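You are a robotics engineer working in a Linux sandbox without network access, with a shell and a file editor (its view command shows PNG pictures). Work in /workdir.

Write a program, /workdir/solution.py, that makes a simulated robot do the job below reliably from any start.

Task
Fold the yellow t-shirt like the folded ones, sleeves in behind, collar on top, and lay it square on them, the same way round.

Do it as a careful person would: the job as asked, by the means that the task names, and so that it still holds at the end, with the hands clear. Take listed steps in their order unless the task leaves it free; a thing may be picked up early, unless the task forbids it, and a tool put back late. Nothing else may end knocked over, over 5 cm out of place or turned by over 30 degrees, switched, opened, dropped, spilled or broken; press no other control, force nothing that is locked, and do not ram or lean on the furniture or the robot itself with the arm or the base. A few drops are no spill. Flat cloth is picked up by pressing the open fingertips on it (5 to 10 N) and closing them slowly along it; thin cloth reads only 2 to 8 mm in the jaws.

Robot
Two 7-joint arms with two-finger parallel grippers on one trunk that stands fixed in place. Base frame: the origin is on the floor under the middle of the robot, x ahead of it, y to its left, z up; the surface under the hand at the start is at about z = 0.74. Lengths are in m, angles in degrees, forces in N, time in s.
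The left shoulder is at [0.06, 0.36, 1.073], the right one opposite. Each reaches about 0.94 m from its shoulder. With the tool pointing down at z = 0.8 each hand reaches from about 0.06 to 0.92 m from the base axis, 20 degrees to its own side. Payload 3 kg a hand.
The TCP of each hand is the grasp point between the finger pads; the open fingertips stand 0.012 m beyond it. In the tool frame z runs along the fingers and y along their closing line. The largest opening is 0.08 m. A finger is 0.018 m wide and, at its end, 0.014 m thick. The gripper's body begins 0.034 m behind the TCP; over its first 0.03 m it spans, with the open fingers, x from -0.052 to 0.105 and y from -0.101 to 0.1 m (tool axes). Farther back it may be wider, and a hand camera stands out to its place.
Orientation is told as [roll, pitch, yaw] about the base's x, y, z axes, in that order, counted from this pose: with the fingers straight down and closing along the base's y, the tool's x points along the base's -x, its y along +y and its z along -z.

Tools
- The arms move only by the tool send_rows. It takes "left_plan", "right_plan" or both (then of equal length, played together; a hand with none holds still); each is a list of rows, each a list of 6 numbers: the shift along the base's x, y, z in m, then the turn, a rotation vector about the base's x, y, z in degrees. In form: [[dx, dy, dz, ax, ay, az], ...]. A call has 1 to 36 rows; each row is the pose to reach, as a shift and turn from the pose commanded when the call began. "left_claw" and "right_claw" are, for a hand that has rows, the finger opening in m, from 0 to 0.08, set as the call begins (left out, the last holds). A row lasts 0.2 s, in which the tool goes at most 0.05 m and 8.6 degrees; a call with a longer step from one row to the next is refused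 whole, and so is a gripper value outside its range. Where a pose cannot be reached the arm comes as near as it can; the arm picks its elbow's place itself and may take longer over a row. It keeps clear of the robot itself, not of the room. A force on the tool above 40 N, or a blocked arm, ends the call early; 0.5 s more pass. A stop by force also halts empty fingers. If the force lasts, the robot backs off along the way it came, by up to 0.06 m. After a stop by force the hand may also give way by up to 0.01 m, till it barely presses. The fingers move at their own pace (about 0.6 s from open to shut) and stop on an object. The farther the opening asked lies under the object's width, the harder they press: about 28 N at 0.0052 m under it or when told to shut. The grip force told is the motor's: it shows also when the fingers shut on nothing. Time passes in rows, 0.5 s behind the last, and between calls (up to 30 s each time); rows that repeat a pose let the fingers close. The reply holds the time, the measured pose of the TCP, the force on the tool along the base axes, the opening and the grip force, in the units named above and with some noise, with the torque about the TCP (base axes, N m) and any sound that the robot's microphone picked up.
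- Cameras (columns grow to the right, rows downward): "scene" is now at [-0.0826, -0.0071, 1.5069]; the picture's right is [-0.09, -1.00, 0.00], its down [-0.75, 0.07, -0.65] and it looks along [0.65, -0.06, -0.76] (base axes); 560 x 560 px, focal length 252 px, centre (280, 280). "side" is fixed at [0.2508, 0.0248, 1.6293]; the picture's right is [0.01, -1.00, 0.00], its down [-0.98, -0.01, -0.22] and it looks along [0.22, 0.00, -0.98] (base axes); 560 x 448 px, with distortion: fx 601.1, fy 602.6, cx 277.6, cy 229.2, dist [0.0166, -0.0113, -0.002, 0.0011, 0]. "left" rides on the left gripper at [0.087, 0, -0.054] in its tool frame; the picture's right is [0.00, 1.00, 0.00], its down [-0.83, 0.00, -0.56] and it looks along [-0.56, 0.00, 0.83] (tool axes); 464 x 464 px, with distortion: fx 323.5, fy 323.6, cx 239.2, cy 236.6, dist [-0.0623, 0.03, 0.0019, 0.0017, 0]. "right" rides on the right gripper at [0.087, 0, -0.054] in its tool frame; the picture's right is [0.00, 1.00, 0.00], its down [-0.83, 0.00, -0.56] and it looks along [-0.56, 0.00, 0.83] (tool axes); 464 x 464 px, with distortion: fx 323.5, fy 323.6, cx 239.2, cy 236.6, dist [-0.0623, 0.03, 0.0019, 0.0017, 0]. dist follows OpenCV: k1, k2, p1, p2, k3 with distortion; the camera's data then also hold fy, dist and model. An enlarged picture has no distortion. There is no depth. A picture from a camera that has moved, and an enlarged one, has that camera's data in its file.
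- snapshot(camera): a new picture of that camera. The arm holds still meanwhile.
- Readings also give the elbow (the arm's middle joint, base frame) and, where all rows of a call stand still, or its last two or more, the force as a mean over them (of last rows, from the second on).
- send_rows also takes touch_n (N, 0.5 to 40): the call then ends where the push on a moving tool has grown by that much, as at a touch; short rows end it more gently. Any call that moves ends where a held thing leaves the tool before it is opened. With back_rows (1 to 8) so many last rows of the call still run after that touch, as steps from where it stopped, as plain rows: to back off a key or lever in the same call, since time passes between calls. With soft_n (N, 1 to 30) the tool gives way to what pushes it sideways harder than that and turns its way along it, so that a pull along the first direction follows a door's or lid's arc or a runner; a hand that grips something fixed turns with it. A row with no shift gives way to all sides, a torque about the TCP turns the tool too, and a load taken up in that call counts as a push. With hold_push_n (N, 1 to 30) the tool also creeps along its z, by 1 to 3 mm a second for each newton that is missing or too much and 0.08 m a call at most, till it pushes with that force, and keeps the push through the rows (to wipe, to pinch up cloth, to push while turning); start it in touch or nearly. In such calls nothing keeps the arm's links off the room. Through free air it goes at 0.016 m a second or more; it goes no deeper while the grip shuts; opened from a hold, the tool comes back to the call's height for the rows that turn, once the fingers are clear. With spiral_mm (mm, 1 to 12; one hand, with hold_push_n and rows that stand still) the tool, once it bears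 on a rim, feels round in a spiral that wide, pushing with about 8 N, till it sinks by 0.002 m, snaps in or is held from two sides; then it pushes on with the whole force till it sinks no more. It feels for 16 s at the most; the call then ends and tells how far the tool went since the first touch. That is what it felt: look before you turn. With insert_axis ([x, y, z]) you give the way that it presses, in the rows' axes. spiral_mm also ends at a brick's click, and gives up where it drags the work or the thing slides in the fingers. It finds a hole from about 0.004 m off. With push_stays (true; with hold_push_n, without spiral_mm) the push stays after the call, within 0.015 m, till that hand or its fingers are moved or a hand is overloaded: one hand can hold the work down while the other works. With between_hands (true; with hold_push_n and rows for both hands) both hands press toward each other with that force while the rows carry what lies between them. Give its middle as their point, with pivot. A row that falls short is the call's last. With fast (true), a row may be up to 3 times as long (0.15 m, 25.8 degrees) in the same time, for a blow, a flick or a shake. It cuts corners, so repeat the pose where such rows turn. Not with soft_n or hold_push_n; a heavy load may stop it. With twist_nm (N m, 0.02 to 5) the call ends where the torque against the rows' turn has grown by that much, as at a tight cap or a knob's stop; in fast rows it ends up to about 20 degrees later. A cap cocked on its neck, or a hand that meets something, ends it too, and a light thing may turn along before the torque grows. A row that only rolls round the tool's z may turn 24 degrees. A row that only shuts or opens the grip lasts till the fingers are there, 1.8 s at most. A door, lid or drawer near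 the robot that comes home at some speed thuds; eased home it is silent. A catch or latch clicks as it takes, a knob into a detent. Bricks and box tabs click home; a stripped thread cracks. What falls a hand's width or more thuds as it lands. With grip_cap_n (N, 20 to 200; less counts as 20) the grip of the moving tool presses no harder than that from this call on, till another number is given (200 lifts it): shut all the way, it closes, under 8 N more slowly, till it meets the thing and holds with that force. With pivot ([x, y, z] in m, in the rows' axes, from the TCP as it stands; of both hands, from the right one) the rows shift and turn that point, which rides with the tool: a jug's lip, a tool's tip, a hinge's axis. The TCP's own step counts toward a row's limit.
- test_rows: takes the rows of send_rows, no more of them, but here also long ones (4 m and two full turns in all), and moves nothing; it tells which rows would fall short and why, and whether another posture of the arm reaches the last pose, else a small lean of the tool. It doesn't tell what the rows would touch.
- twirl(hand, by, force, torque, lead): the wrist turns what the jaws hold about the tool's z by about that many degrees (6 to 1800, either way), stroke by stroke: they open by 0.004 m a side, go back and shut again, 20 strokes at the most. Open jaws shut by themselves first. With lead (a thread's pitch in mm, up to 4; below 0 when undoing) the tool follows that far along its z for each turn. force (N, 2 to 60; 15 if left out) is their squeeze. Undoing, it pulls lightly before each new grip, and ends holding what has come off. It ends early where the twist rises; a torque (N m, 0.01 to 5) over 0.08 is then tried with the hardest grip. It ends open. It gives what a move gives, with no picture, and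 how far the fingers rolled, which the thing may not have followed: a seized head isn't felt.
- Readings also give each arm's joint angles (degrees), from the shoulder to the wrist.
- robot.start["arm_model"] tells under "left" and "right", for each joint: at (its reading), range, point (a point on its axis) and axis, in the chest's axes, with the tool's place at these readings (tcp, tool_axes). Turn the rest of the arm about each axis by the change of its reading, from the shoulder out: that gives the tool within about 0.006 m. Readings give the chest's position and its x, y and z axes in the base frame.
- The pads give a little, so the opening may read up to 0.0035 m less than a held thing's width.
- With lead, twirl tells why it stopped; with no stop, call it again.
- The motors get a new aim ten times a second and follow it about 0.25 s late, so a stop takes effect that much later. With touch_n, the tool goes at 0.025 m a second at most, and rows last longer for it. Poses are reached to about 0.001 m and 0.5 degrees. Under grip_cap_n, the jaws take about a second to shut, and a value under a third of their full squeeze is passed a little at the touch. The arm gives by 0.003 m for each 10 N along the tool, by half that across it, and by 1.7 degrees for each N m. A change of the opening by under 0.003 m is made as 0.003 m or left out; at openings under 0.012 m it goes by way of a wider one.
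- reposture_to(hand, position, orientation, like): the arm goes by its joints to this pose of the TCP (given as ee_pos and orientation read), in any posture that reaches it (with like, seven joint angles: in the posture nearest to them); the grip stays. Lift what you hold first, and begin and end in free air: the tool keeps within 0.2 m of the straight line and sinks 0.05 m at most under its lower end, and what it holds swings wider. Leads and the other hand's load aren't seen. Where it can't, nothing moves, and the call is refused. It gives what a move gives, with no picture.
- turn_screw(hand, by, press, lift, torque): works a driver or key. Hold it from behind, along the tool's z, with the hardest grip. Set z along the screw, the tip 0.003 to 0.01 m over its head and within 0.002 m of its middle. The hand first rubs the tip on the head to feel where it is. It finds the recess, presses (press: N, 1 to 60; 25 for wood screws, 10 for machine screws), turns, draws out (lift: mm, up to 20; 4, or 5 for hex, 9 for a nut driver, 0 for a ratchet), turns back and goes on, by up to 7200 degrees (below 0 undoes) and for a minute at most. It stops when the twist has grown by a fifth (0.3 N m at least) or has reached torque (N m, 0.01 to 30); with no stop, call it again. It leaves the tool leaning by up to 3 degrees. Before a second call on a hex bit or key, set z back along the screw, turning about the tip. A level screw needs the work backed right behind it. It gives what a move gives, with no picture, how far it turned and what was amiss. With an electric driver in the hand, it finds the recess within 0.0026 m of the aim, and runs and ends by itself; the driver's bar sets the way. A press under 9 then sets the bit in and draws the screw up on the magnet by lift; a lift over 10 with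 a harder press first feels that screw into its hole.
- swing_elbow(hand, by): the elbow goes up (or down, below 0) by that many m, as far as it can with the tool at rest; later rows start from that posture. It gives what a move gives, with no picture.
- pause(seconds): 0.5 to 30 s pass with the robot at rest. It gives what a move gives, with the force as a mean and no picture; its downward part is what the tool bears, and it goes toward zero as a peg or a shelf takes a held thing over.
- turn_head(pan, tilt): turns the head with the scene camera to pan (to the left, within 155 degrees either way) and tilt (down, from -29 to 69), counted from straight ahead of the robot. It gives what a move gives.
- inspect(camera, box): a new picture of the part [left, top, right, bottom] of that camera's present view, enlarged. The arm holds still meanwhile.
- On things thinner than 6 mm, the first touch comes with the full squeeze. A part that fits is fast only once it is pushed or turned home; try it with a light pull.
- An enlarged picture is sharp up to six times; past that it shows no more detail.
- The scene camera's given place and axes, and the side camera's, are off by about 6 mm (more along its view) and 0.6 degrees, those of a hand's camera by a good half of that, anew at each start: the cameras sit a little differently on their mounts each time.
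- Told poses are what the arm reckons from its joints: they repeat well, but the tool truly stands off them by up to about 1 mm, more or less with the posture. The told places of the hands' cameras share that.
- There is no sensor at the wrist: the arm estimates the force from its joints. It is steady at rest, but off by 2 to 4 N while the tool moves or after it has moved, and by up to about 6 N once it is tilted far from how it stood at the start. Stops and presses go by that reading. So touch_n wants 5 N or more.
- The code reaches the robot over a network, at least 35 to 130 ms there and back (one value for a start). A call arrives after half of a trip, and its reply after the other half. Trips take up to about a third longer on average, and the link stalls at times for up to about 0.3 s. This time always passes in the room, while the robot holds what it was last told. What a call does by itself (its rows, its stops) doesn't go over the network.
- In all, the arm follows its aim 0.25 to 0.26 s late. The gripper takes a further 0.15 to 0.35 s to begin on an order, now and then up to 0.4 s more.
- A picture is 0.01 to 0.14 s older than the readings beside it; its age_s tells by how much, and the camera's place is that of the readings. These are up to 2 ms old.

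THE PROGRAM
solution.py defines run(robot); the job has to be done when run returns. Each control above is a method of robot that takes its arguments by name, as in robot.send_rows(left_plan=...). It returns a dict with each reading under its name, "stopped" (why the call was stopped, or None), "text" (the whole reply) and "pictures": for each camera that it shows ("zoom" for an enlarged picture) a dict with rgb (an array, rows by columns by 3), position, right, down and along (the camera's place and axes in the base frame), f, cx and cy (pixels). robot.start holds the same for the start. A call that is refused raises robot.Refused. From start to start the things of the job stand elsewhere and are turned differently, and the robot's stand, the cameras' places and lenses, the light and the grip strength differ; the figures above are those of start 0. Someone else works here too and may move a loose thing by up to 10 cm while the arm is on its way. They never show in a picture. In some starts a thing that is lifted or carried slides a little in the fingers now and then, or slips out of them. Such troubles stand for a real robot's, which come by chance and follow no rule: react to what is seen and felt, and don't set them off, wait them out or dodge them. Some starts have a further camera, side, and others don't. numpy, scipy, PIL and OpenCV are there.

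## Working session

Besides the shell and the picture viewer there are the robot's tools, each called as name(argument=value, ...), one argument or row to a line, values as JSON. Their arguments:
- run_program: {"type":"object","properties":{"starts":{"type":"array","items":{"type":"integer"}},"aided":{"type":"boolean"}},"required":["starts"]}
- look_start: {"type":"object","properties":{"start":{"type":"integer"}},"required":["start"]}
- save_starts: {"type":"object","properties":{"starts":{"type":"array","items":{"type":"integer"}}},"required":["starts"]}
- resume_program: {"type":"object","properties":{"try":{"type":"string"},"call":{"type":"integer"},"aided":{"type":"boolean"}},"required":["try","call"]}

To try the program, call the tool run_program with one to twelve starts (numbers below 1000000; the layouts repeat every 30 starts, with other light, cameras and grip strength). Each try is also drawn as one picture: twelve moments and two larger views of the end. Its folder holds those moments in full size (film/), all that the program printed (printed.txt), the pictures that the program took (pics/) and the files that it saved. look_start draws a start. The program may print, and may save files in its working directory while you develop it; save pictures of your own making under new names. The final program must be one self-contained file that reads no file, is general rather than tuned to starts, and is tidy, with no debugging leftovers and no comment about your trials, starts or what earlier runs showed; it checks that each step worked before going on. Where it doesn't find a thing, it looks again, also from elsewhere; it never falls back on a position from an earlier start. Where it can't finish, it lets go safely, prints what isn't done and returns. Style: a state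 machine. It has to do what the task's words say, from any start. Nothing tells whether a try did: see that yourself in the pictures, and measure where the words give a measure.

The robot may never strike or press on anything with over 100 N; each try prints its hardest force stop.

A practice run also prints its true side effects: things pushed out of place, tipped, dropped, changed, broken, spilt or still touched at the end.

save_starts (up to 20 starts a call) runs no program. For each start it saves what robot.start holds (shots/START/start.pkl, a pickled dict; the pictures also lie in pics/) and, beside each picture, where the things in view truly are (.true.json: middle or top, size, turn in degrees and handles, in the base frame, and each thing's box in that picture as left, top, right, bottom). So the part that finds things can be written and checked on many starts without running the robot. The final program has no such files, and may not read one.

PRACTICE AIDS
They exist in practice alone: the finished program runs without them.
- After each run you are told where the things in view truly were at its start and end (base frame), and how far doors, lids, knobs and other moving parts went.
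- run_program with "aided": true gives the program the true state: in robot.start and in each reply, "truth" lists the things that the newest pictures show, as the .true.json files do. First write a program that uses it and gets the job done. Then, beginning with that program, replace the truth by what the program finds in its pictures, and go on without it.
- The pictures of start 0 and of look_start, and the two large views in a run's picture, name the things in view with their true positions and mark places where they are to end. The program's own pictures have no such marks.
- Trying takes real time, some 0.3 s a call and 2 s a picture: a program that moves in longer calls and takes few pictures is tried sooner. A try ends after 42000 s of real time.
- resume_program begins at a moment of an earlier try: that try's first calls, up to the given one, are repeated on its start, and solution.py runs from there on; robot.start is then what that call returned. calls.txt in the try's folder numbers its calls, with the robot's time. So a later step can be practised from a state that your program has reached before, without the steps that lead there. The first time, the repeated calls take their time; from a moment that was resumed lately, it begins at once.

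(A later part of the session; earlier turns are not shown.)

```bash
cd /workdir; sed -n 800,1200p solution.py
```

```text
        """Put down what the hands hold, on a surface at about this height, and take them clear."""
        rig = self.rig
        holding = [hand for hand in HANDS if rig.holds(hand)]
        if holding:
            rig.follow({hand: [rig.raised(hand, min(0.0, z + TIP + 0.04 - rig.place(hand)[2]))] for hand in holding},
                       stride=0.02)
        rig.stay(HANDS, 1, claw=0.03)
        rig.follow({hand: [rig.raised(hand, max(0.0, z + TIP + 0.09 - rig.place(hand)[2]))] for hand in HANDS})
        self.withdraw()

    def withdraw(self):
        """Each hand to its own side, low under the other arm and not too near the trunk, and then to its park."""
        rig, paths = self.rig, {}
        ahead = 0.5 - max(rig.place(hand)[0] for hand in HANDS)
        if ahead > 0.05:
            rig.follow({hand: [rig.raised(hand, 0.04, ahead)] for hand in HANDS}, within=0.025, per_call=2)
        for hand in HANDS:
            place = rig.place(hand)
            if SIDE[hand] * place[1] < 0.22 or place[0] < 0.37:
                aside = pose((max(place[0], 0.4), SIDE[hand] * max(0.25, SIDE[hand] * place[1])),
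                             max(place[2], 0.86 if place[0] < 0.45 else 0.9))
                paths[hand] = [(place + 0.7 * (aside[0] - place), rig.turn(hand)), aside]
        if "left" in paths:
            rig.raise_left_elbow()
        if paths:
            rig.follow(paths)
        rig.park()


# ---------------------------------------------------------------- the job

class Job:
    """The state machine: each state does one step and returns the next state, or None at the end.

    After any trouble the hands let go, and the job goes on from its checkpoint: the state that
    looks afresh at how far the work has come.
    """

    def __init__(self, robot):
        self.rig = Rig(robot)
        self.hands = Hands(self.rig)
        self.checkpoint, self.visits, self.undone = self.find_pile, Counter(), "the shirt is not folded"
        self.pile = self.pile_z = self.pile_view = None
        self.shirt = self.outline = self.hinge = self.packet = self.collar = None
        self.folds, self.too_far, self.print_widths = {}, 0.0, []

    def run(self):
        state, reason = self.checkpoint, "a step had no effect"
        while state is not None:
            self.visits[state.__name__] += 1
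            if self.visits[state.__name__] > MOST_VISITS:
                self.undone += f" ({reason})"
                break
            try:
                state = state()
            except (Trouble, self.rig.robot.Refused, ValueError, ArithmeticError, cv2.error) as trouble:
                reason, state = str(trouble), self.recover
        self.hands.let_go(self.surface(self.rig.place("right")[:2]))
        print(f"Not done: {self.undone}." if self.undone else "The shirt lies folded on the pile.")

    def recover(self):
        self.hands.let_go(self.surface(self.rig.place("right")[:2]))
        return self.checkpoint

    # -- looking

    def on_pile(self, xy):
        return self.pile is not None and np.linalg.norm(xy - self.pile.frame.origin) < 0.2

    def surface(self, xy):
        return self.pile_z if self.on_pile(xy) else TABLE

    def survey_pile(self):
        """Search the table for the pile with the right hand's camera, and measure it."""
        places = [(0.5, -0.47), (0.5, -0.7), (0.5, -0.25)]
        for place in places if self.pile is None else [self.pile.frame.origin] + places:
            for _ in range(3):
                picture = self.rig.look_down(place, 1.27, -90)
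                if any(self.measure_pile(rough.frame) for rough in pale_shirts(picture, TABLE + 0.03)):
                    return
                cut = [outline for outline, whole in pale_patches(picture, TABLE + 0.03) if not whole]
                if not cut:
                    break
                place = area_and_middle(cut[0])[1]
        raise Trouble("the pile of folded shirts was not found")

    def measure_pile(self, rough):
        """Two views of the pile; its rim's height is where they agree."""
        pictures = [self.rig.look_down(rough.world((u, 0)), 1.15, rough.angle - 90) for u in (-0.08, 0.08)]
        z = TABLE + 0.03
        for _ in range(2):
            seen = [pale_shirts(picture, z) for picture in pictures]
            if not all(seen):
                return False
            views = [min(piles, key=lambda pile: np.linalg.norm(pile.frame.origin - rough.origin)) for piles in seen]
            slopes = [(picture["position"][:2] - view.frame.origin) / (picture["position"][2] - z)
                      for picture, view in zip(pictures, views)]
            apart, closing = views[0].frame.origin - views[1].frame.origin, slopes[1] - slopes[0]
            z += float(apart @ closing / (closing @ closing))
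        turn = wrap(views[1].frame.angle - views[0].frame.angle)
        if abs(turn) > 4 or np.linalg.norm(apart) > 0.008 or not TABLE + 0.01 < z < TABLE + 0.15:
            return False
        self.pile, self.pile_z = views[0], z
        self.pile.frame = Frame((views[0].frame.origin + views[1].frame.origin) / 2, views[0].frame.angle + turn / 2)
        return True

    def outlines(self):
        """The yellow shirt's outline, from one viewpoint after another."""
        rig, z = self.rig, TABLE + CLOTH
        rig.park()
        for pan in (None, 0, -30, 30):
            outline = yellow_outline(rig.head_picture(pan), z)
            if outline is not None:
                closer = yellow_outline(rig.head_zoom(outline), z)
                yield outline if closer is None else closer
        for y in (0.0, -0.3):
            outline = yellow_outline(rig.look_down((0.53, y), 1.4, 0), z)
            rig.park()
            if outline is not None:
                yield outline
        raise Trouble("the yellow shirt was not seen lying as it should")

    def from_above(self, xy, height, yaw, z):
        """The right hand's picture of the yellow shirt from above, and its outline at height z."""
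        picture = self.rig.look_down(xy, TABLE + height, yaw)
        outline = yellow_outline(picture, z)
        if outline is None:
            raise Trouble("the shirt does not lie where it was seen")
        return picture, outline

    def see_packet(self, xy):
        """Measure the folded shirt from above; gives the picture."""
        height, z, least = (0.41, self.pile_z + 0.022, 0.02) if self.on_pile(xy) else (0.38, TABLE + 0.012, 0.05)
        picture, outline = self.from_above(xy, height, (self.collar + 90) % 180 - 180, z)
        self.packet = Folded(hull(outline), self.collar)
        self.collar = self.packet.frame.angle
        if self.packet.fill < 0.8 or not self.packet.shows_front(picture, z, least):
            raise Trouble("the shirt does not lie folded with its front on top")
        self.print_widths.append(self.packet.print_width(picture, z))
        return picture

    def front_covered(self):
        return self.print_widths[-1] < 0.88 * self.print_widths[0]

    # -- folding

    def find_pile(self):
        self.survey_pile()
        return self.find_shirt

    def find_shirt(self):
        self.checkpoint = self.find_shirt
        for self.outline in self.outlines():
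            self.shirt = Shirt(self.outline)
            if self.shirt.is_open():
                return self.fold_side

    def out_of_reach(self, pinches):
        """Whether the shirt has to come nearer for these pinches; notes by how much."""
        self.too_far = max(np.linalg.norm(pinch.pose(0)[0][:2] - SHOULDER[hand]) - REACH
                           for hand, pinch in pinches.items())
        return self.too_far > 0

    def pull_nearer(self):
        """Both hands draw the shirt toward the robot by its hem."""
        self.outline = next(self.outlines())
        self.shirt.locate(self.outline, self.folds)
        frame = self.shirt.frame
        points = frame.local(self.outline)
        pinches = {hand: Pinch(frame.world((0, side * max(0.07, side * edge(points, 1, side, 0.02, 0.08) - 0.03))),
                               frame.angle + 180, frame.angle - side * 90, SIDE_BITE, -0.002)
                   for hand, side in SIDE.items()}
        self.hands.aim(pinches, self.outline, TABLE + CLOTH)
        self.hands.pinch(pinches, TABLE + 2 * CLOTH)
        self.hands.pull(pinches, 1.2 * self.too_far + 0.015)
        return self.checkpoint

    def side_hinge(self, side, shift=0.0):
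        """The line along which a side is folded in, so that the shirt gets as wide as the pile."""
        frame = self.shirt.frame
        return Frame(frame.world((0, side * (self.pile.width - GROWTH) / 2)) + shift,
                     frame.angle + side * (90 + bearing([self.shirt.length, 0.007])))

    def fold_side(self):
        """Both hands turn one side over the back, by the hem's corner and by the cuff."""
        shirt, frame = self.shirt, self.shirt.frame
        side = -1 if 1 in self.folds else 1
        far, near = HANDS[::side]
        seam = shirt.seam[side]
        facing = frame.angle + bearing(side * np.array([-seam[1], seam[0]]))
        pinches = {near: Pinch(frame.world((0.022, shirt.body[side])), frame.angle + side * 90, frame.angle,
                               SIDE_BITE, -0.002),
                   far: Pinch(frame.world(shirt.cuff[side] + 0.026 * seam), facing, facing - side * 90,
                              SIDE_BITE, -0.002)}
        if self.out_of_reach(pinches):
            return self.pull_nearer
        hinge = self.side_hinge(side, self.hands.aim(pinches, self.outline, TABLE + CLOTH))
        self.hands.pinch(pinches, TABLE + CLOTH)
        landing = {near: 0.012, far: 0.017 if self.folds else 0.012}
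        self.folds[side], self.checkpoint = side * self.pile.width / 2, self.check_side
        self.hands.turn_over(pinches, hinge, {hand: pinch.arc(hinge, 0.015, landing[hand])
                                              for hand, pinch in pinches.items()})
        return self.check_side

    def check_side(self):
        side = list(self.folds)[-1]
        earlier = {other: line for other, line in self.folds.items() if other != side}
        self.outline = next(self.outlines())
        fit = self.shirt.locate(self.outline, earlier)
        if fit > 0.92 and fit > self.shirt.locate(self.outline, self.folds):
            self.folds = earlier
            return self.check_side if earlier else self.find_shirt
        fit = self.shirt.locate(self.outline, self.folds)
        self.hinge = self.side_hinge(side)
        if self.hinge.local(self.outline)[:, 0].max() > 0.03 and self.visits["tuck"] < 4:
            return self.tuck
        if fit < 0.75:
            raise Trouble("a side was not folded in")
        return self.fold_half if len(self.folds) == 2 else self.fold_side

    def tuck(self):
        """One hand turns over what still lies beyond the last fold's line."""
        hinge = self.hinge
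        at = self.outline[np.argmax(hinge.local(self.outline)[:, 0])]
        hand = "left" if at[1] > 0 else "right"
        yaw = min(wrap(hinge.angle + np.array([90, -90])), key=lambda yaw: abs(yaw + 45 * SIDE[hand]))
        pinches = {hand: Pinch(at, hinge.angle, yaw, SIDE_BITE, 0.002)}
        hinge = Frame(hinge.origin + self.hands.aim(pinches, self.outline, TABLE + CLOTH), hinge.angle)
        self.hands.pinch(pinches, TABLE + 2 * CLOTH)
        self.hands.turn_over(pinches, hinge, {hand: pinches[hand].arc(hinge, 0.015, 0.022)})
        return self.checkpoint

    def fold_half(self):
        """Both hands turn the collar end over the hem, by the shoulders."""
        frame, length, z = self.shirt.frame, self.shirt.length, TABLE + 2 * CLOTH
        outline = self.from_above(area_and_middle(self.outline)[1], 0.44, frame.angle - 90, z)[1]
        self.rig.park()
        points = frame.local(outline)
        hem, top = (np.mean([edge(points, 1, side, u, u + 0.06) for side in (1, -1)]) for u in (0.03, length - 0.12))
        frame = frame.moved((0, hem), bearing([length - 0.15, top - hem]))
        frame = frame.moved((edge(frame.local(outline), 0, -1, -0.07, 0.07), 0))
        points = frame.local(outline)
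        length = points[:, 0].max()
        edges = {side: edge(points, 1, side, length - 0.08, length - 0.04) for side in (1, -1)}
        inset = min(0.009, (edges[1] - edges[-1] - HANDS_APART) / 2)
        if inset < 0.003:
            raise Trouble("the shirt is too narrow for both hands")
        pinches = {}
        for hand, side in SIDE.items():
            v = edges[side] - side * inset
            pinches[hand] = Pinch(frame.world((edge(points, 0, 1, v - 0.007, v + 0.007), v)), frame.angle,
                                  frame.angle - side * 90, SHOULDER_BITE, -0.003)
        if self.out_of_reach(pinches):
            return self.pull_nearer
        shift = self.hands.aim(pinches, outline, z)
        hinge = self.hinge = Frame(frame.world(((length - 0.012 - OVERHANG) / 2, 0)) + shift, frame.angle)
        self.hands.pinch(pinches, z)
        self.checkpoint, self.collar = self.check_half, wrap(frame.angle + 180)
        self.hands.turn_over(pinches, hinge, {hand: pinch.arc(hinge, 0.014, 0.028, spread=12, tilt=15)
                                              for hand, pinch in pinches.items()}, 0.024, 0.055, lean=20, per_call=1)
        return self.check_half

    def check_half(self):
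        self.outline = next(self.outlines())
        if self.shirt.locate(self.outline, self.folds) > 0.88:
            self.checkpoint = self.check_side
            return self.check_side
        if np.ptp(self.hinge.local(self.outline)[:, 0]) > 0.63 * self.shirt.length:
            if self.hinge.local(self.outline)[:, 0].max() > 0.05 and self.visits["tuck"] < MOST_VISITS:
                return self.tuck
            raise Trouble("the shirt was not folded in half")
        return self.find_packet

    # -- laying on the pile

    def find_packet(self):
        self.checkpoint, self.undone = self.find_packet, "the folded shirt is not on the pile"
        self.see_packet(area_and_middle(hull(next(self.outlines())))[1])
        return self.smooth if self.on_pile(self.packet.frame.origin) else self.confirm_pile

    def confirm_pile(self):
        """Measure the pile anew, and note how the head camera shows it."""
        self.survey_pile()
        self.rig.park()
        self.pile_view = self.rig.head_zoom(self.pile.outline), self.pile.frame
        return self.pick_up

    def pick_up(self):
        """The right hand takes all layers at the middle of the fold and lifts till the shirt hangs."""
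        rig, packet = self.rig, self.packet
        z = self.surface(packet.frame.origin) + (0.026 if self.on_pile(packet.frame.origin) else 0.014)
        pinch = Pinch(packet.frame.world((-packet.length / 2, 0)), packet.frame.angle + 180,
                      wrap(packet.frame.angle - 90), CARRY_BITE, -0.004)
        rig.park()
        self.hands.aim({"right": pinch}, packet.outline, z, folded=True)
        self.hands.pinch({"right": pinch}, z, folded=True)
        rig.stay(["right"], 1, grip_cap_n=CARRY_GRIP)
        hang = packet.length - CARRY_BITE + 0.014
        start, way = rig.place("right")[:2], heading(packet.frame.angle) * hang
        lift = [pose(start + 0.4 * way, z + 0.7 * hang, pinch.yaw),
                pose(start + 0.6 * way, self.pile_z + TIP + hang + 0.08, pinch.yaw)]
        if not rig.follow({"right": lift}, stride=0.03) or not rig.holds("right"):
            raise Trouble("the folded shirt was not lifted")
        return self.carry

    def carry(self):
        """Over to the pile, and after it if it has been moved meanwhile."""
        rig, packet = self.rig, self.packet
        if not self.hands.carry(self.pile.frame, packet.length):
            self.collar = wrap(rig.now["right_orientation"][2] + 90)
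            if rig.holds("right") and self.hands.carry(packet.frame, packet.length):
                self.hands.lay(packet.frame, packet.length, self.surface(packet.frame.origin))
                self.collar = packet.frame.angle
            raise Trouble("the folded shirt was not carried to the pile")
        self.collar = self.pile.frame.angle
        now = track(*self.pile_view, rig.head_zoom(self.pile.outline), self.pile_z)
        if np.linalg.norm(now.origin - self.pile.frame.origin) > 0.01 or abs(wrap(now.angle - self.collar)) > 5:
            self.pile.frame = now
            return self.carry
        return self.lay_down

    def lay_down(self):
        self.hands.lay(self.pile.frame, self.packet.length, self.pile_z)
        self.see_packet(self.pile.frame.origin)
        return self.smooth

    def widen(self):
        """If the shirt's collar half is narrower than the pile, draw out the side that falls shorter."""
        pile, frame = self.pile, self.packet.frame
        edges = {side: edge(frame.local(self.packet.outline), 1, side, 0.02, 0.08) for side in (1, -1)}
        short = {side: pile.width / 2 - side * pile.frame.local(frame.world((0.05, v)))[1] for side, v in edges.items()}
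        side = max(short, key=short.get)
        if short[side] > 0.01 and sum(short.values()) > 0.005:
            self.hands.draw_out(frame.moved((0.045, edges[side] - side * 0.018), side * 90),
                                min(short[side] + 0.005, 0.035), self.pile_z)
            self.see_packet(frame.origin)

    def smooth(self):
        """Take the pleats out of the laid shirt, and lay it once more if it came down far amiss."""
        self.widen()
        self.hands.spread(self.packet, self.pile_z)
        self.see_packet(self.packet.frame.origin)
        self.widen()
        if self.front_covered():
            return self.smooth if self.visits["smooth"] < 3 else self.stroke_fold
        amiss = self.packet.off(self.pile) > 2 * TOLERANCE
        return self.pick_up if amiss and self.visits["lay_down"] < 3 else self.stroke_fold

    def stroke_fold(self):
        """Stroke out the hump that the fingers left at the fold."""
        fold = self.packet.frame.moved((-self.packet.length / 2, 0), 180)
        short = self.pile.length / 2 + self.pile.frame.local(fold.origin)[0]
        self.hands.draw_out(fold.moved((-0.035, 0)), float(np.clip(short + 0.016, 0.015, 0.032)), self.pile_z)
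        self.see_packet(self.packet.frame.origin)
        return self.square_up

    def square_up(self):
        """Stroke the shirt to its place: either half sideways or the whole toward the collar, the worst first.

        A sideways stroke also widens it, so a shirt that is wider than the pile is taken only to the pile's edge.
        """
        packet, frame = self.packet, self.packet.frame
        spare = max(0.0, packet.width - self.pile.width) / 2
        strokes = [(-self.pile.frame.local(frame.origin)[0], frame.moved((0.06, 0)))]
        for end in (1, -1):
            aside = self.pile.frame.local(frame.world((end * packet.length / 2, 0)))[1]
            side = -np.sign(aside)
            spot = frame.moved((end * 0.053, side * (packet.width / 2 - 0.03)), side * 90)
            strokes.append((abs(aside) - spare, spot))
        error, spot = max(strokes, key=lambda stroke: stroke[0])
        if error < SQUARE or self.visits["square_up"] > 5:
            return self.flatten
        self.hands.draw_out(spot, min(1.6 * error, 0.035), self.pile_z, firm=True)
        self.see_packet(frame.origin)
        return self.square_up

    def flatten(self):
        self.hands.pat(self.pile, self.pile_z)
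        return self.check_pile

    def check_pile(self):
        picture = self.see_packet(self.packet.frame.origin)
        packet, pile = self.packet, self.pile
        if packet.off(pile) > TOLERANCE or packet.leaves_bare(picture, self.pile_z):
            self.undone = "the folded shirt does not lie square on the pile"
            return self.square_up if self.visits["check_pile"] < 2 else None
        if self.front_covered():
            self.undone = "a pleat or a sleeve lies over the folded shirt's front"
        elif np.abs(packet.size() - pile.size()).max() > TOLERANCE or packet.sticks_out() > STICKING_OUT:
            self.undone = "the shirt is not folded as neatly as those on the pile"
        else:
            self.undone = None
        return None


def run(robot):
    Job(robot).run()
```

View /workdir/pics/b.png

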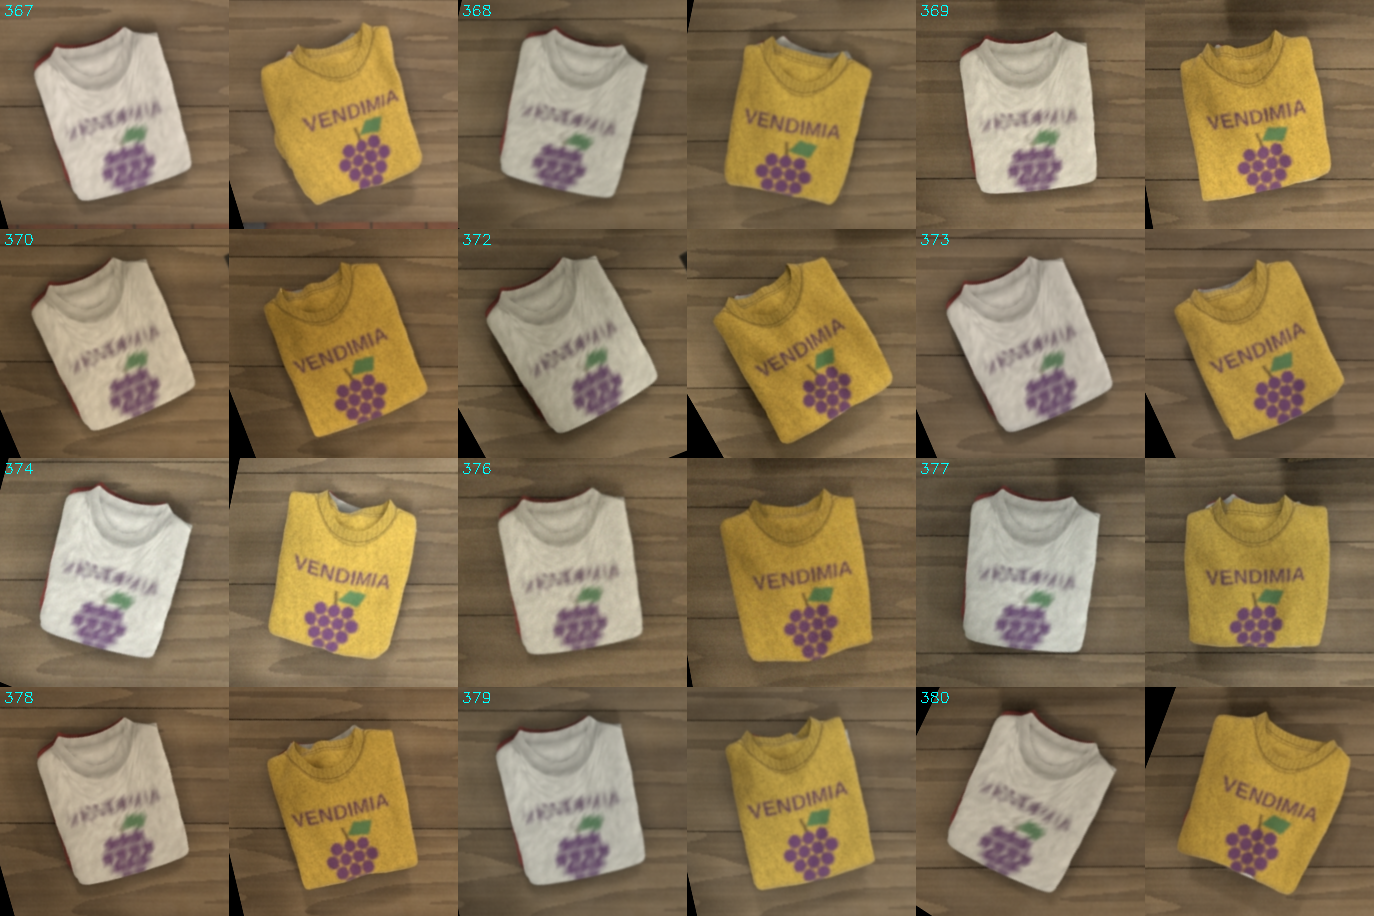

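View /workdir/pics/e.png

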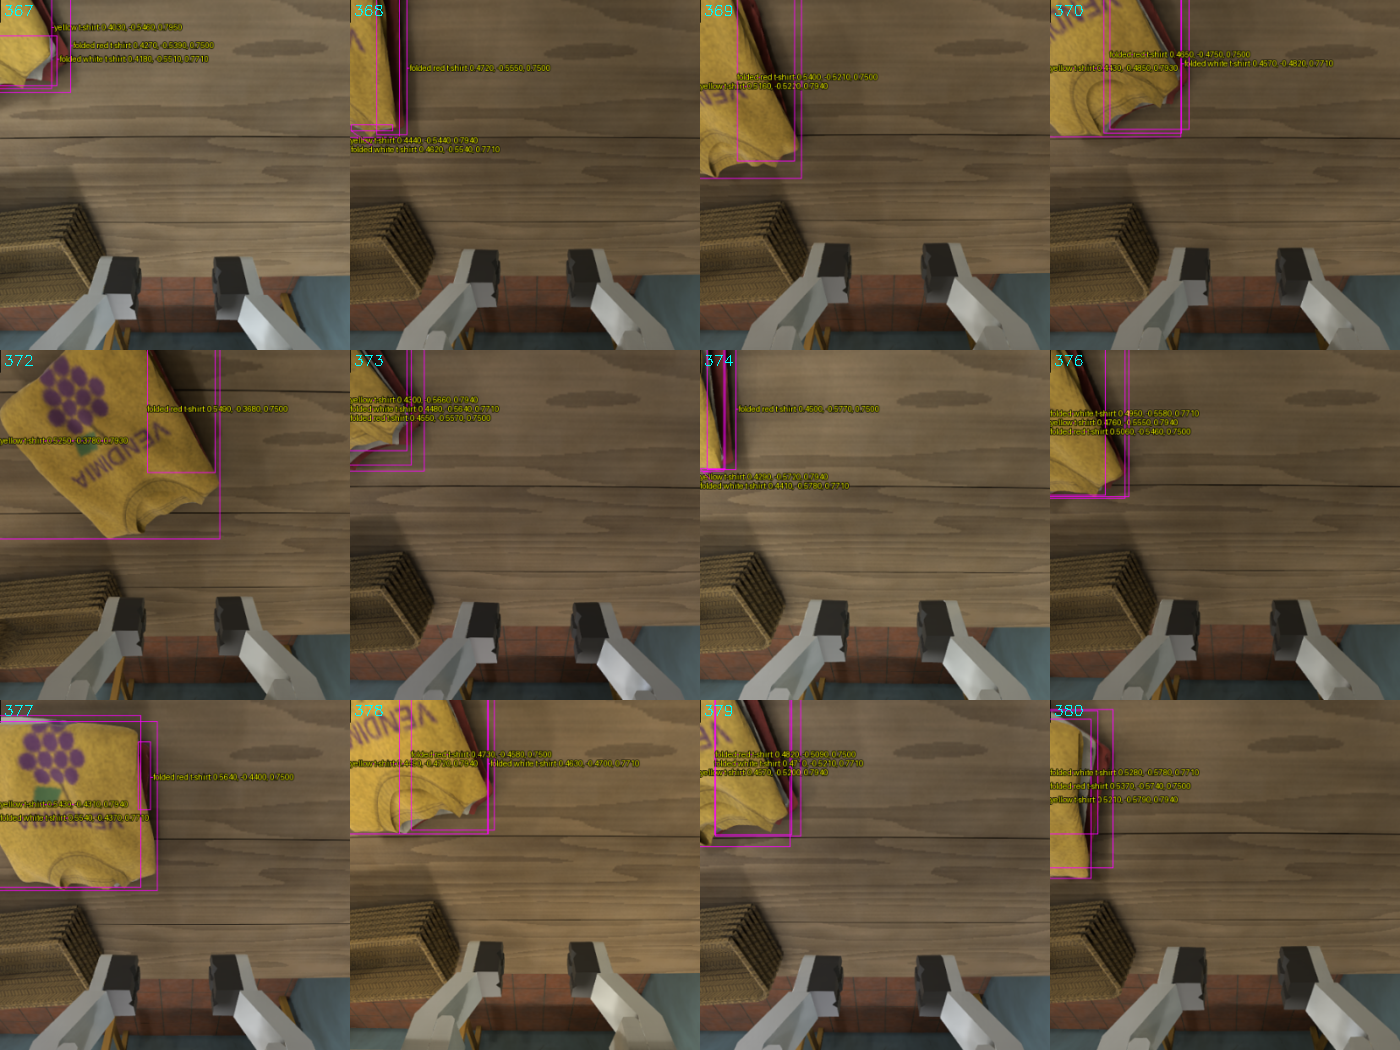

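```bash
cd /workdir; head -30 runs/067_start367/calls.txt | cut -c1-220; echo; grep -il -E "stop|slip|left the|thud|refus|blocked" runs/06[67]_start*/calls.txt; grep -h -i -E "stop|slip|left the|thud|refus|blocked" runs/06[67]_start*/calls.txt | cut -c1-250 | head -20; echo; for d in runs/06[67]_start*; do echo $d shut=$(grep -c -E "claw.{1,4}0\.0[,} )].*hold_push|hold_push.*claw.{1,4}0\.0[,} )]" $d/calls.txt) cap=$(grep -c grip_cap $d/calls.txt) n=$(wc -l < $d/calls.txt); done; cmp solution.py runs/067_start380/solution.py && echo same
```

```text
1 2.0 s reposture_to
2 2.1 s snapshot
3 4.0 s reposture_to
4 4.1 s snapshot
5 5.5 s reposture_to
6 5.6 s snapshot
7 8.6 s reposture_to
8 10.1 s reposture_to
9 10.2 s snapshot
10 10.4 s inspect
11 14.2 s send_rows
12 14.3 s snapshot
13 14.4 s snapshot
14 15.4 s send_rows
15 17.4 s send_rows
16 19.0 s send_rows
17 24.0 s send_rows
18 30.4 s send_rows
19 32.0 s send_rows
20 33.0 s send_rows
21 33.9 s swing_elbow
22 37.5 s send_rows
23 39.5 s reposture_to
24 41.1 s reposture_to
25 41.2 s snapshot
26 41.4 s inspect
27 45.0 s send_rows
28 45.1 s snapshot
29 45.2 s snapshot
30 46.3 s send_rows


runs/066_start359 shut=0 cap=0 n=168
runs/066_start360 shut=0 cap=0 n=154
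runs/066_start361 shut=0 cap=0 n=161
runs/066_start362 shut=0 cap=0 n=168
runs/066_start363 shut=0 cap=0 n=180
runs/066_start364 shut=0 cap=0 n=161
runs/066_start365 shut=0 cap=0 n=175
runs/066_start366 shut=0 cap=0 n=166
runs/066_start371 shut=0 cap=0 n=154
runs/066_start375 shut=0 cap=0 n=168
runs/066_start386 shut=0 cap=0 n=160
runs/066_start413 shut=0 cap=0 n=161
runs/067_start367 shut=0 cap=0 n=164
runs/067_start368 shut=0 cap=0 n=162
runs/067_start369 shut=0 cap=0 n=160
runs/067_start370 shut=0 cap=0 n=159
runs/067_start372 shut=0 cap=0 n=155
runs/067_start373 shut=0 cap=0 n=158
runs/067_start374 shut=0 cap=0 n=164
runs/067_start376 shut=0 cap=0 n=156
runs/067_start377 shut=0 cap=0 n=167
runs/067_start378 shut=0 cap=0 n=160
runs/067_start379 shut=0 cap=0 n=162
runs/067_start380 shut=0 cap=0 n=173
same
```

```bash
cd /workdir; python3 dev/laid.py runs/067_start* 2>&1 | cut -c1-220 | head -90
```

```text
067_start367 17 (0,4) 3.0° 210x184 > (1,10) 3.6° 212x186 > (-3,10) 2.7° 215x187 > (-1,4) 1.2° 216x192 > (-1,4) 0.8° 221x192
067_start368 -13 (-6,6) 1.5° 208x173 > (-7,3) 0.6° 206x176 > (-7,4) 1.1° 206x179 > (-9,5) 0.9° 207x176 > (-9,5) 0.9° 211x178
067_start369 6 (4,5) 3.5° 202x182 > (4,3) 3.1° 204x185 > (5,5) 4.5° 208x190 > (1,5) 4.9° 212x189 > (2,5) 4.8° 217x191
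067_start370 24 (1,-3) -4.3° 208x172 > (2,1) -2.3° 209x175 > (3,1) -1.6° 211x177 > (-6,1) -2.2° 218x178 > (-4,0) -3.1° 217x180
067_start372 29 (-2,2) 0.6° 206x184 > (-2,1) 0.7° 210x189 > (-5,2) 0.9° 215x187 > (-5,1) 0.6° 219x188
067_start373 24 (1,2) 1.0° 206x180 > (2,3) 1.5° 210x183 > (-6,2) 1.3° 217x183 > (-5,1) 0.0° 220x183
067_start374 -15 (3,3) 2.8° 206x170 > (4,-0) 1.9° 207x174 > (4,2) 3.3° 209x180 > (-2,1) 2.3° 218x178 > (-1,1) 2.0° 222x182
067_start376 10 (-3,5) 0.6° 220x184 > (-2,4) -0.3° 219x191 > (-7,4) 1.0° 226x189 > (-6,4) 0.0° 229x191
067_start377 -6 (11,-2) 0.9° 203x180 > (7,3) 1.6° 196x188 > (7,7) 3.7° 203x198 > (-2,8) 6.0° 208x196 > (1,2) 4.8° 205x201 > (-0,3) 5.4° 210x201
067_start378 17 (-0,-2) -5.5° 198x169 > (-1,-1) -4.4° 195x173 > (-0,1) -3.5° 199x178 > (-6,2) -3.2° 204x177 > (-6,1) -3.0° 206x179
067_start379 12 (1,2) 1.4° 212x171 > (1,1) 1.0° 212x174 > (1,3) 1.6° 213x176 > (-2,3) 1.1° 218x175 > (-1,2) 0.5° 224x176
067_start380 -25 (8,4) 6.3° 217x178 > (7,-1) 5.3° 216x188 > (6,7) 6.4° 215x192 > (3,7) 5.6° 219x189 > (5,-6) 4.4° 220x199 > (6,-5) 3.8° 224x199
```

```bash
cd /workdir; for d in runs/06[67]_start*; do echo $d inspects=$(grep -c inspect $d/calls.txt) left_pics=$(ls $d/pics 2>/dev/null | grep -c left.png) $(awk '{printf "%s", substr($4,1,2)=="se"?".":substr($4,1,2)=="sn"?"s":substr($4,1,2)=="sw"?"e":substr($4,1,1)}' $d/calls.txt | cut -c1-125); done
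```

```text
runs/066_start359 inspects=7 left_pics=0 rsrsrsrsrrsi.ss.......e.rrsi.ss.......e.rrsirsr.ss..............................e.rrsisirsrsrsrsri.s........i.....rs....rs...
runs/066_start360 inspects=7 left_pics=0 rsrsrsrrsi.ss.......e.rrsi.ss.......e.rrsirsr.ss..............................e.rrsisirsrsrsrsri.s........i.....rs..........r
runs/066_start361 inspects=7 left_pics=0 rsrsrsrrsi.ss.......e.rrsi.ss.......e.rrsirsr.ss...............................e.rrsisirsrsrsrsri.s........i.....rs....rs....
runs/066_start362 inspects=7 left_pics=0 rsrsrsrrsi.ss.......e.rrsi.ss.......e.rrsirsr.ss.........e.....................e.rrsisirsrsrsrsri.s........i.....rs....rs....
runs/066_start363 inspects=7 left_pics=0 rsrsrsrsrrsi.ss.......e.rrsi.ss.......e.rrsirsr.ss..............................e.rrsisirsrsrsrsri.s........i.....rs....rs...
runs/066_start364 inspects=7 left_pics=0 rsrsrsrrsi.ss.......e.rrsi.ss.......e.rrsirsr.ss..............................e.rrsisirsrsrsrsri.s........i.....rs....rs.....
runs/066_start365 inspects=7 left_pics=0 rsrsrsrrsi.ss.......e.rrsi.ss.......e.rrsirsr.ss...............................e.rrsisirsrsrsrsri.s........i.....rs....rs....
runs/066_start366 inspects=7 left_pics=0 rsrsrsrrsi.ss.......e.rrsi.ss.......e.rrsirsr.ss..............................e.rrsisirsrsrsrsri.s........i.....rs....rs.....
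runs/066_start371 inspects=7 left_pics=0 rsrsrsrrsi.ss.......e.rrsi.ss.......e.rrsirsr.ss..............................e.rrsisirsrsrsrsri.s........i.....rs..........r
runs/066_start375 inspects=7 left_pics=0 rsrsrsrrsi.ss.......e.rrsi.ss.......e.rrsirsr.ss.............................e..e.rrsisirsrsrsrsri.s........i.....rs....rs...
runs/066_start386 inspects=7 left_pics=0 rsrsrsrrsi.ss.......e.rrsi.ss.......e.rrsirsr.ss..............................e.rrsisirsrsrsrsri.s........i.....rs....rs.....
runs/066_start413 inspects=7 left_pics=0 rsrsrsrrsi.ss.......e.rrsi.ss.......e.rrsirsr.ss..............................ee.rrsisirsrsrsrsri.s........i.....rs....rs....
runs/067_start367 inspects=7 left_pics=4 rsrsrsrrsi.ss.......e.rrsi.ss.......e.rrsirsr.ss..............................e.e.rrsisirsrsrsrsri.s.........i.....rs........
runs/067_start368 inspects=7 left_pics=4 rsrsrsrrsi.ss.......e.rrsi.ss.......e.rrsirsr.ss...............................e.rrsisirsrsrsrsri.s.........i.....rs....rs...
runs/067_start369 inspects=7 left_pics=4 rsrsrsrrsi.ss.......e.rrsi.ss.......e.rrsirsr.ss..............................e.rrsisirsrsrsrsri.s........i.....rs....rs.....
runs/067_start370 inspects=7 left_pics=4 rsrsrsrrsi.ss.......e.rrsi.ss.......e.rrsirsr.ss..............................e.rrsisirsrsrsrsri.s.......i.....rs....rs......
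runs/067_start372 inspects=7 left_pics=4 rsrsrsrrsi.ss.......e.rrsi.ss.......e.rrsirsr.ss................e..............e.rrsisirsrsrsrsri.s........i.....rs..........
runs/067_start373 inspects=7 left_pics=4 rsrsrsrsrrsi.ss.......e.rrsi.ss.......e.rrsirsr.ss.............................e.e.rrsisirsrsrsrsri.s........i.....rs........
runs/067_start374 inspects=7 left_pics=4 rsrsrsrsrrsi.ss.......e.rrsi.ss.......e.rrsirsr.ss..............................ee.rrsisirsrsrsrsri.s.........i.....rs....rs.
runs/067_start376 inspects=7 left_pics=4 rsrsrsrrsi.ss.......e.rrsi.ss.......e.rrsirsr.ss...............................e.rrsisirsrsrsrsri.s.........i.....rs.........
runs/067_start377 inspects=7 left_pics=4 rsrsrsrrsi.ss.......e.rrsi.ss.......e.rrsirsr.ss..............................e.rrsisirsrsrsrsri.s........i.....rs....rs.....
runs/067_start378 inspects=7 left_pics=4 rsrsrsrrsi.ss.......e.rrsi.ss.......e.rrsirsr.ss..............................e.rrsisirsrsrsrsri.s........i.....rs....rs.....
runs/067_start379 inspects=7 left_pics=4 rsrsrsrrsi.ss.......e.rrsi.ss.......e.rrsirsr.ss.............................e.e.rrsisirsrsrsrsri.s.........i.....rs....rs...
runs/067_start380 inspects=7 left_pics=4 rsrsrsrsrrsi.ss.......e.rrsi.ss.......e.rrsirsr.ss.....................e........e..e.rrsisirsrsrsrsri.s........i.....rs....rs
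```

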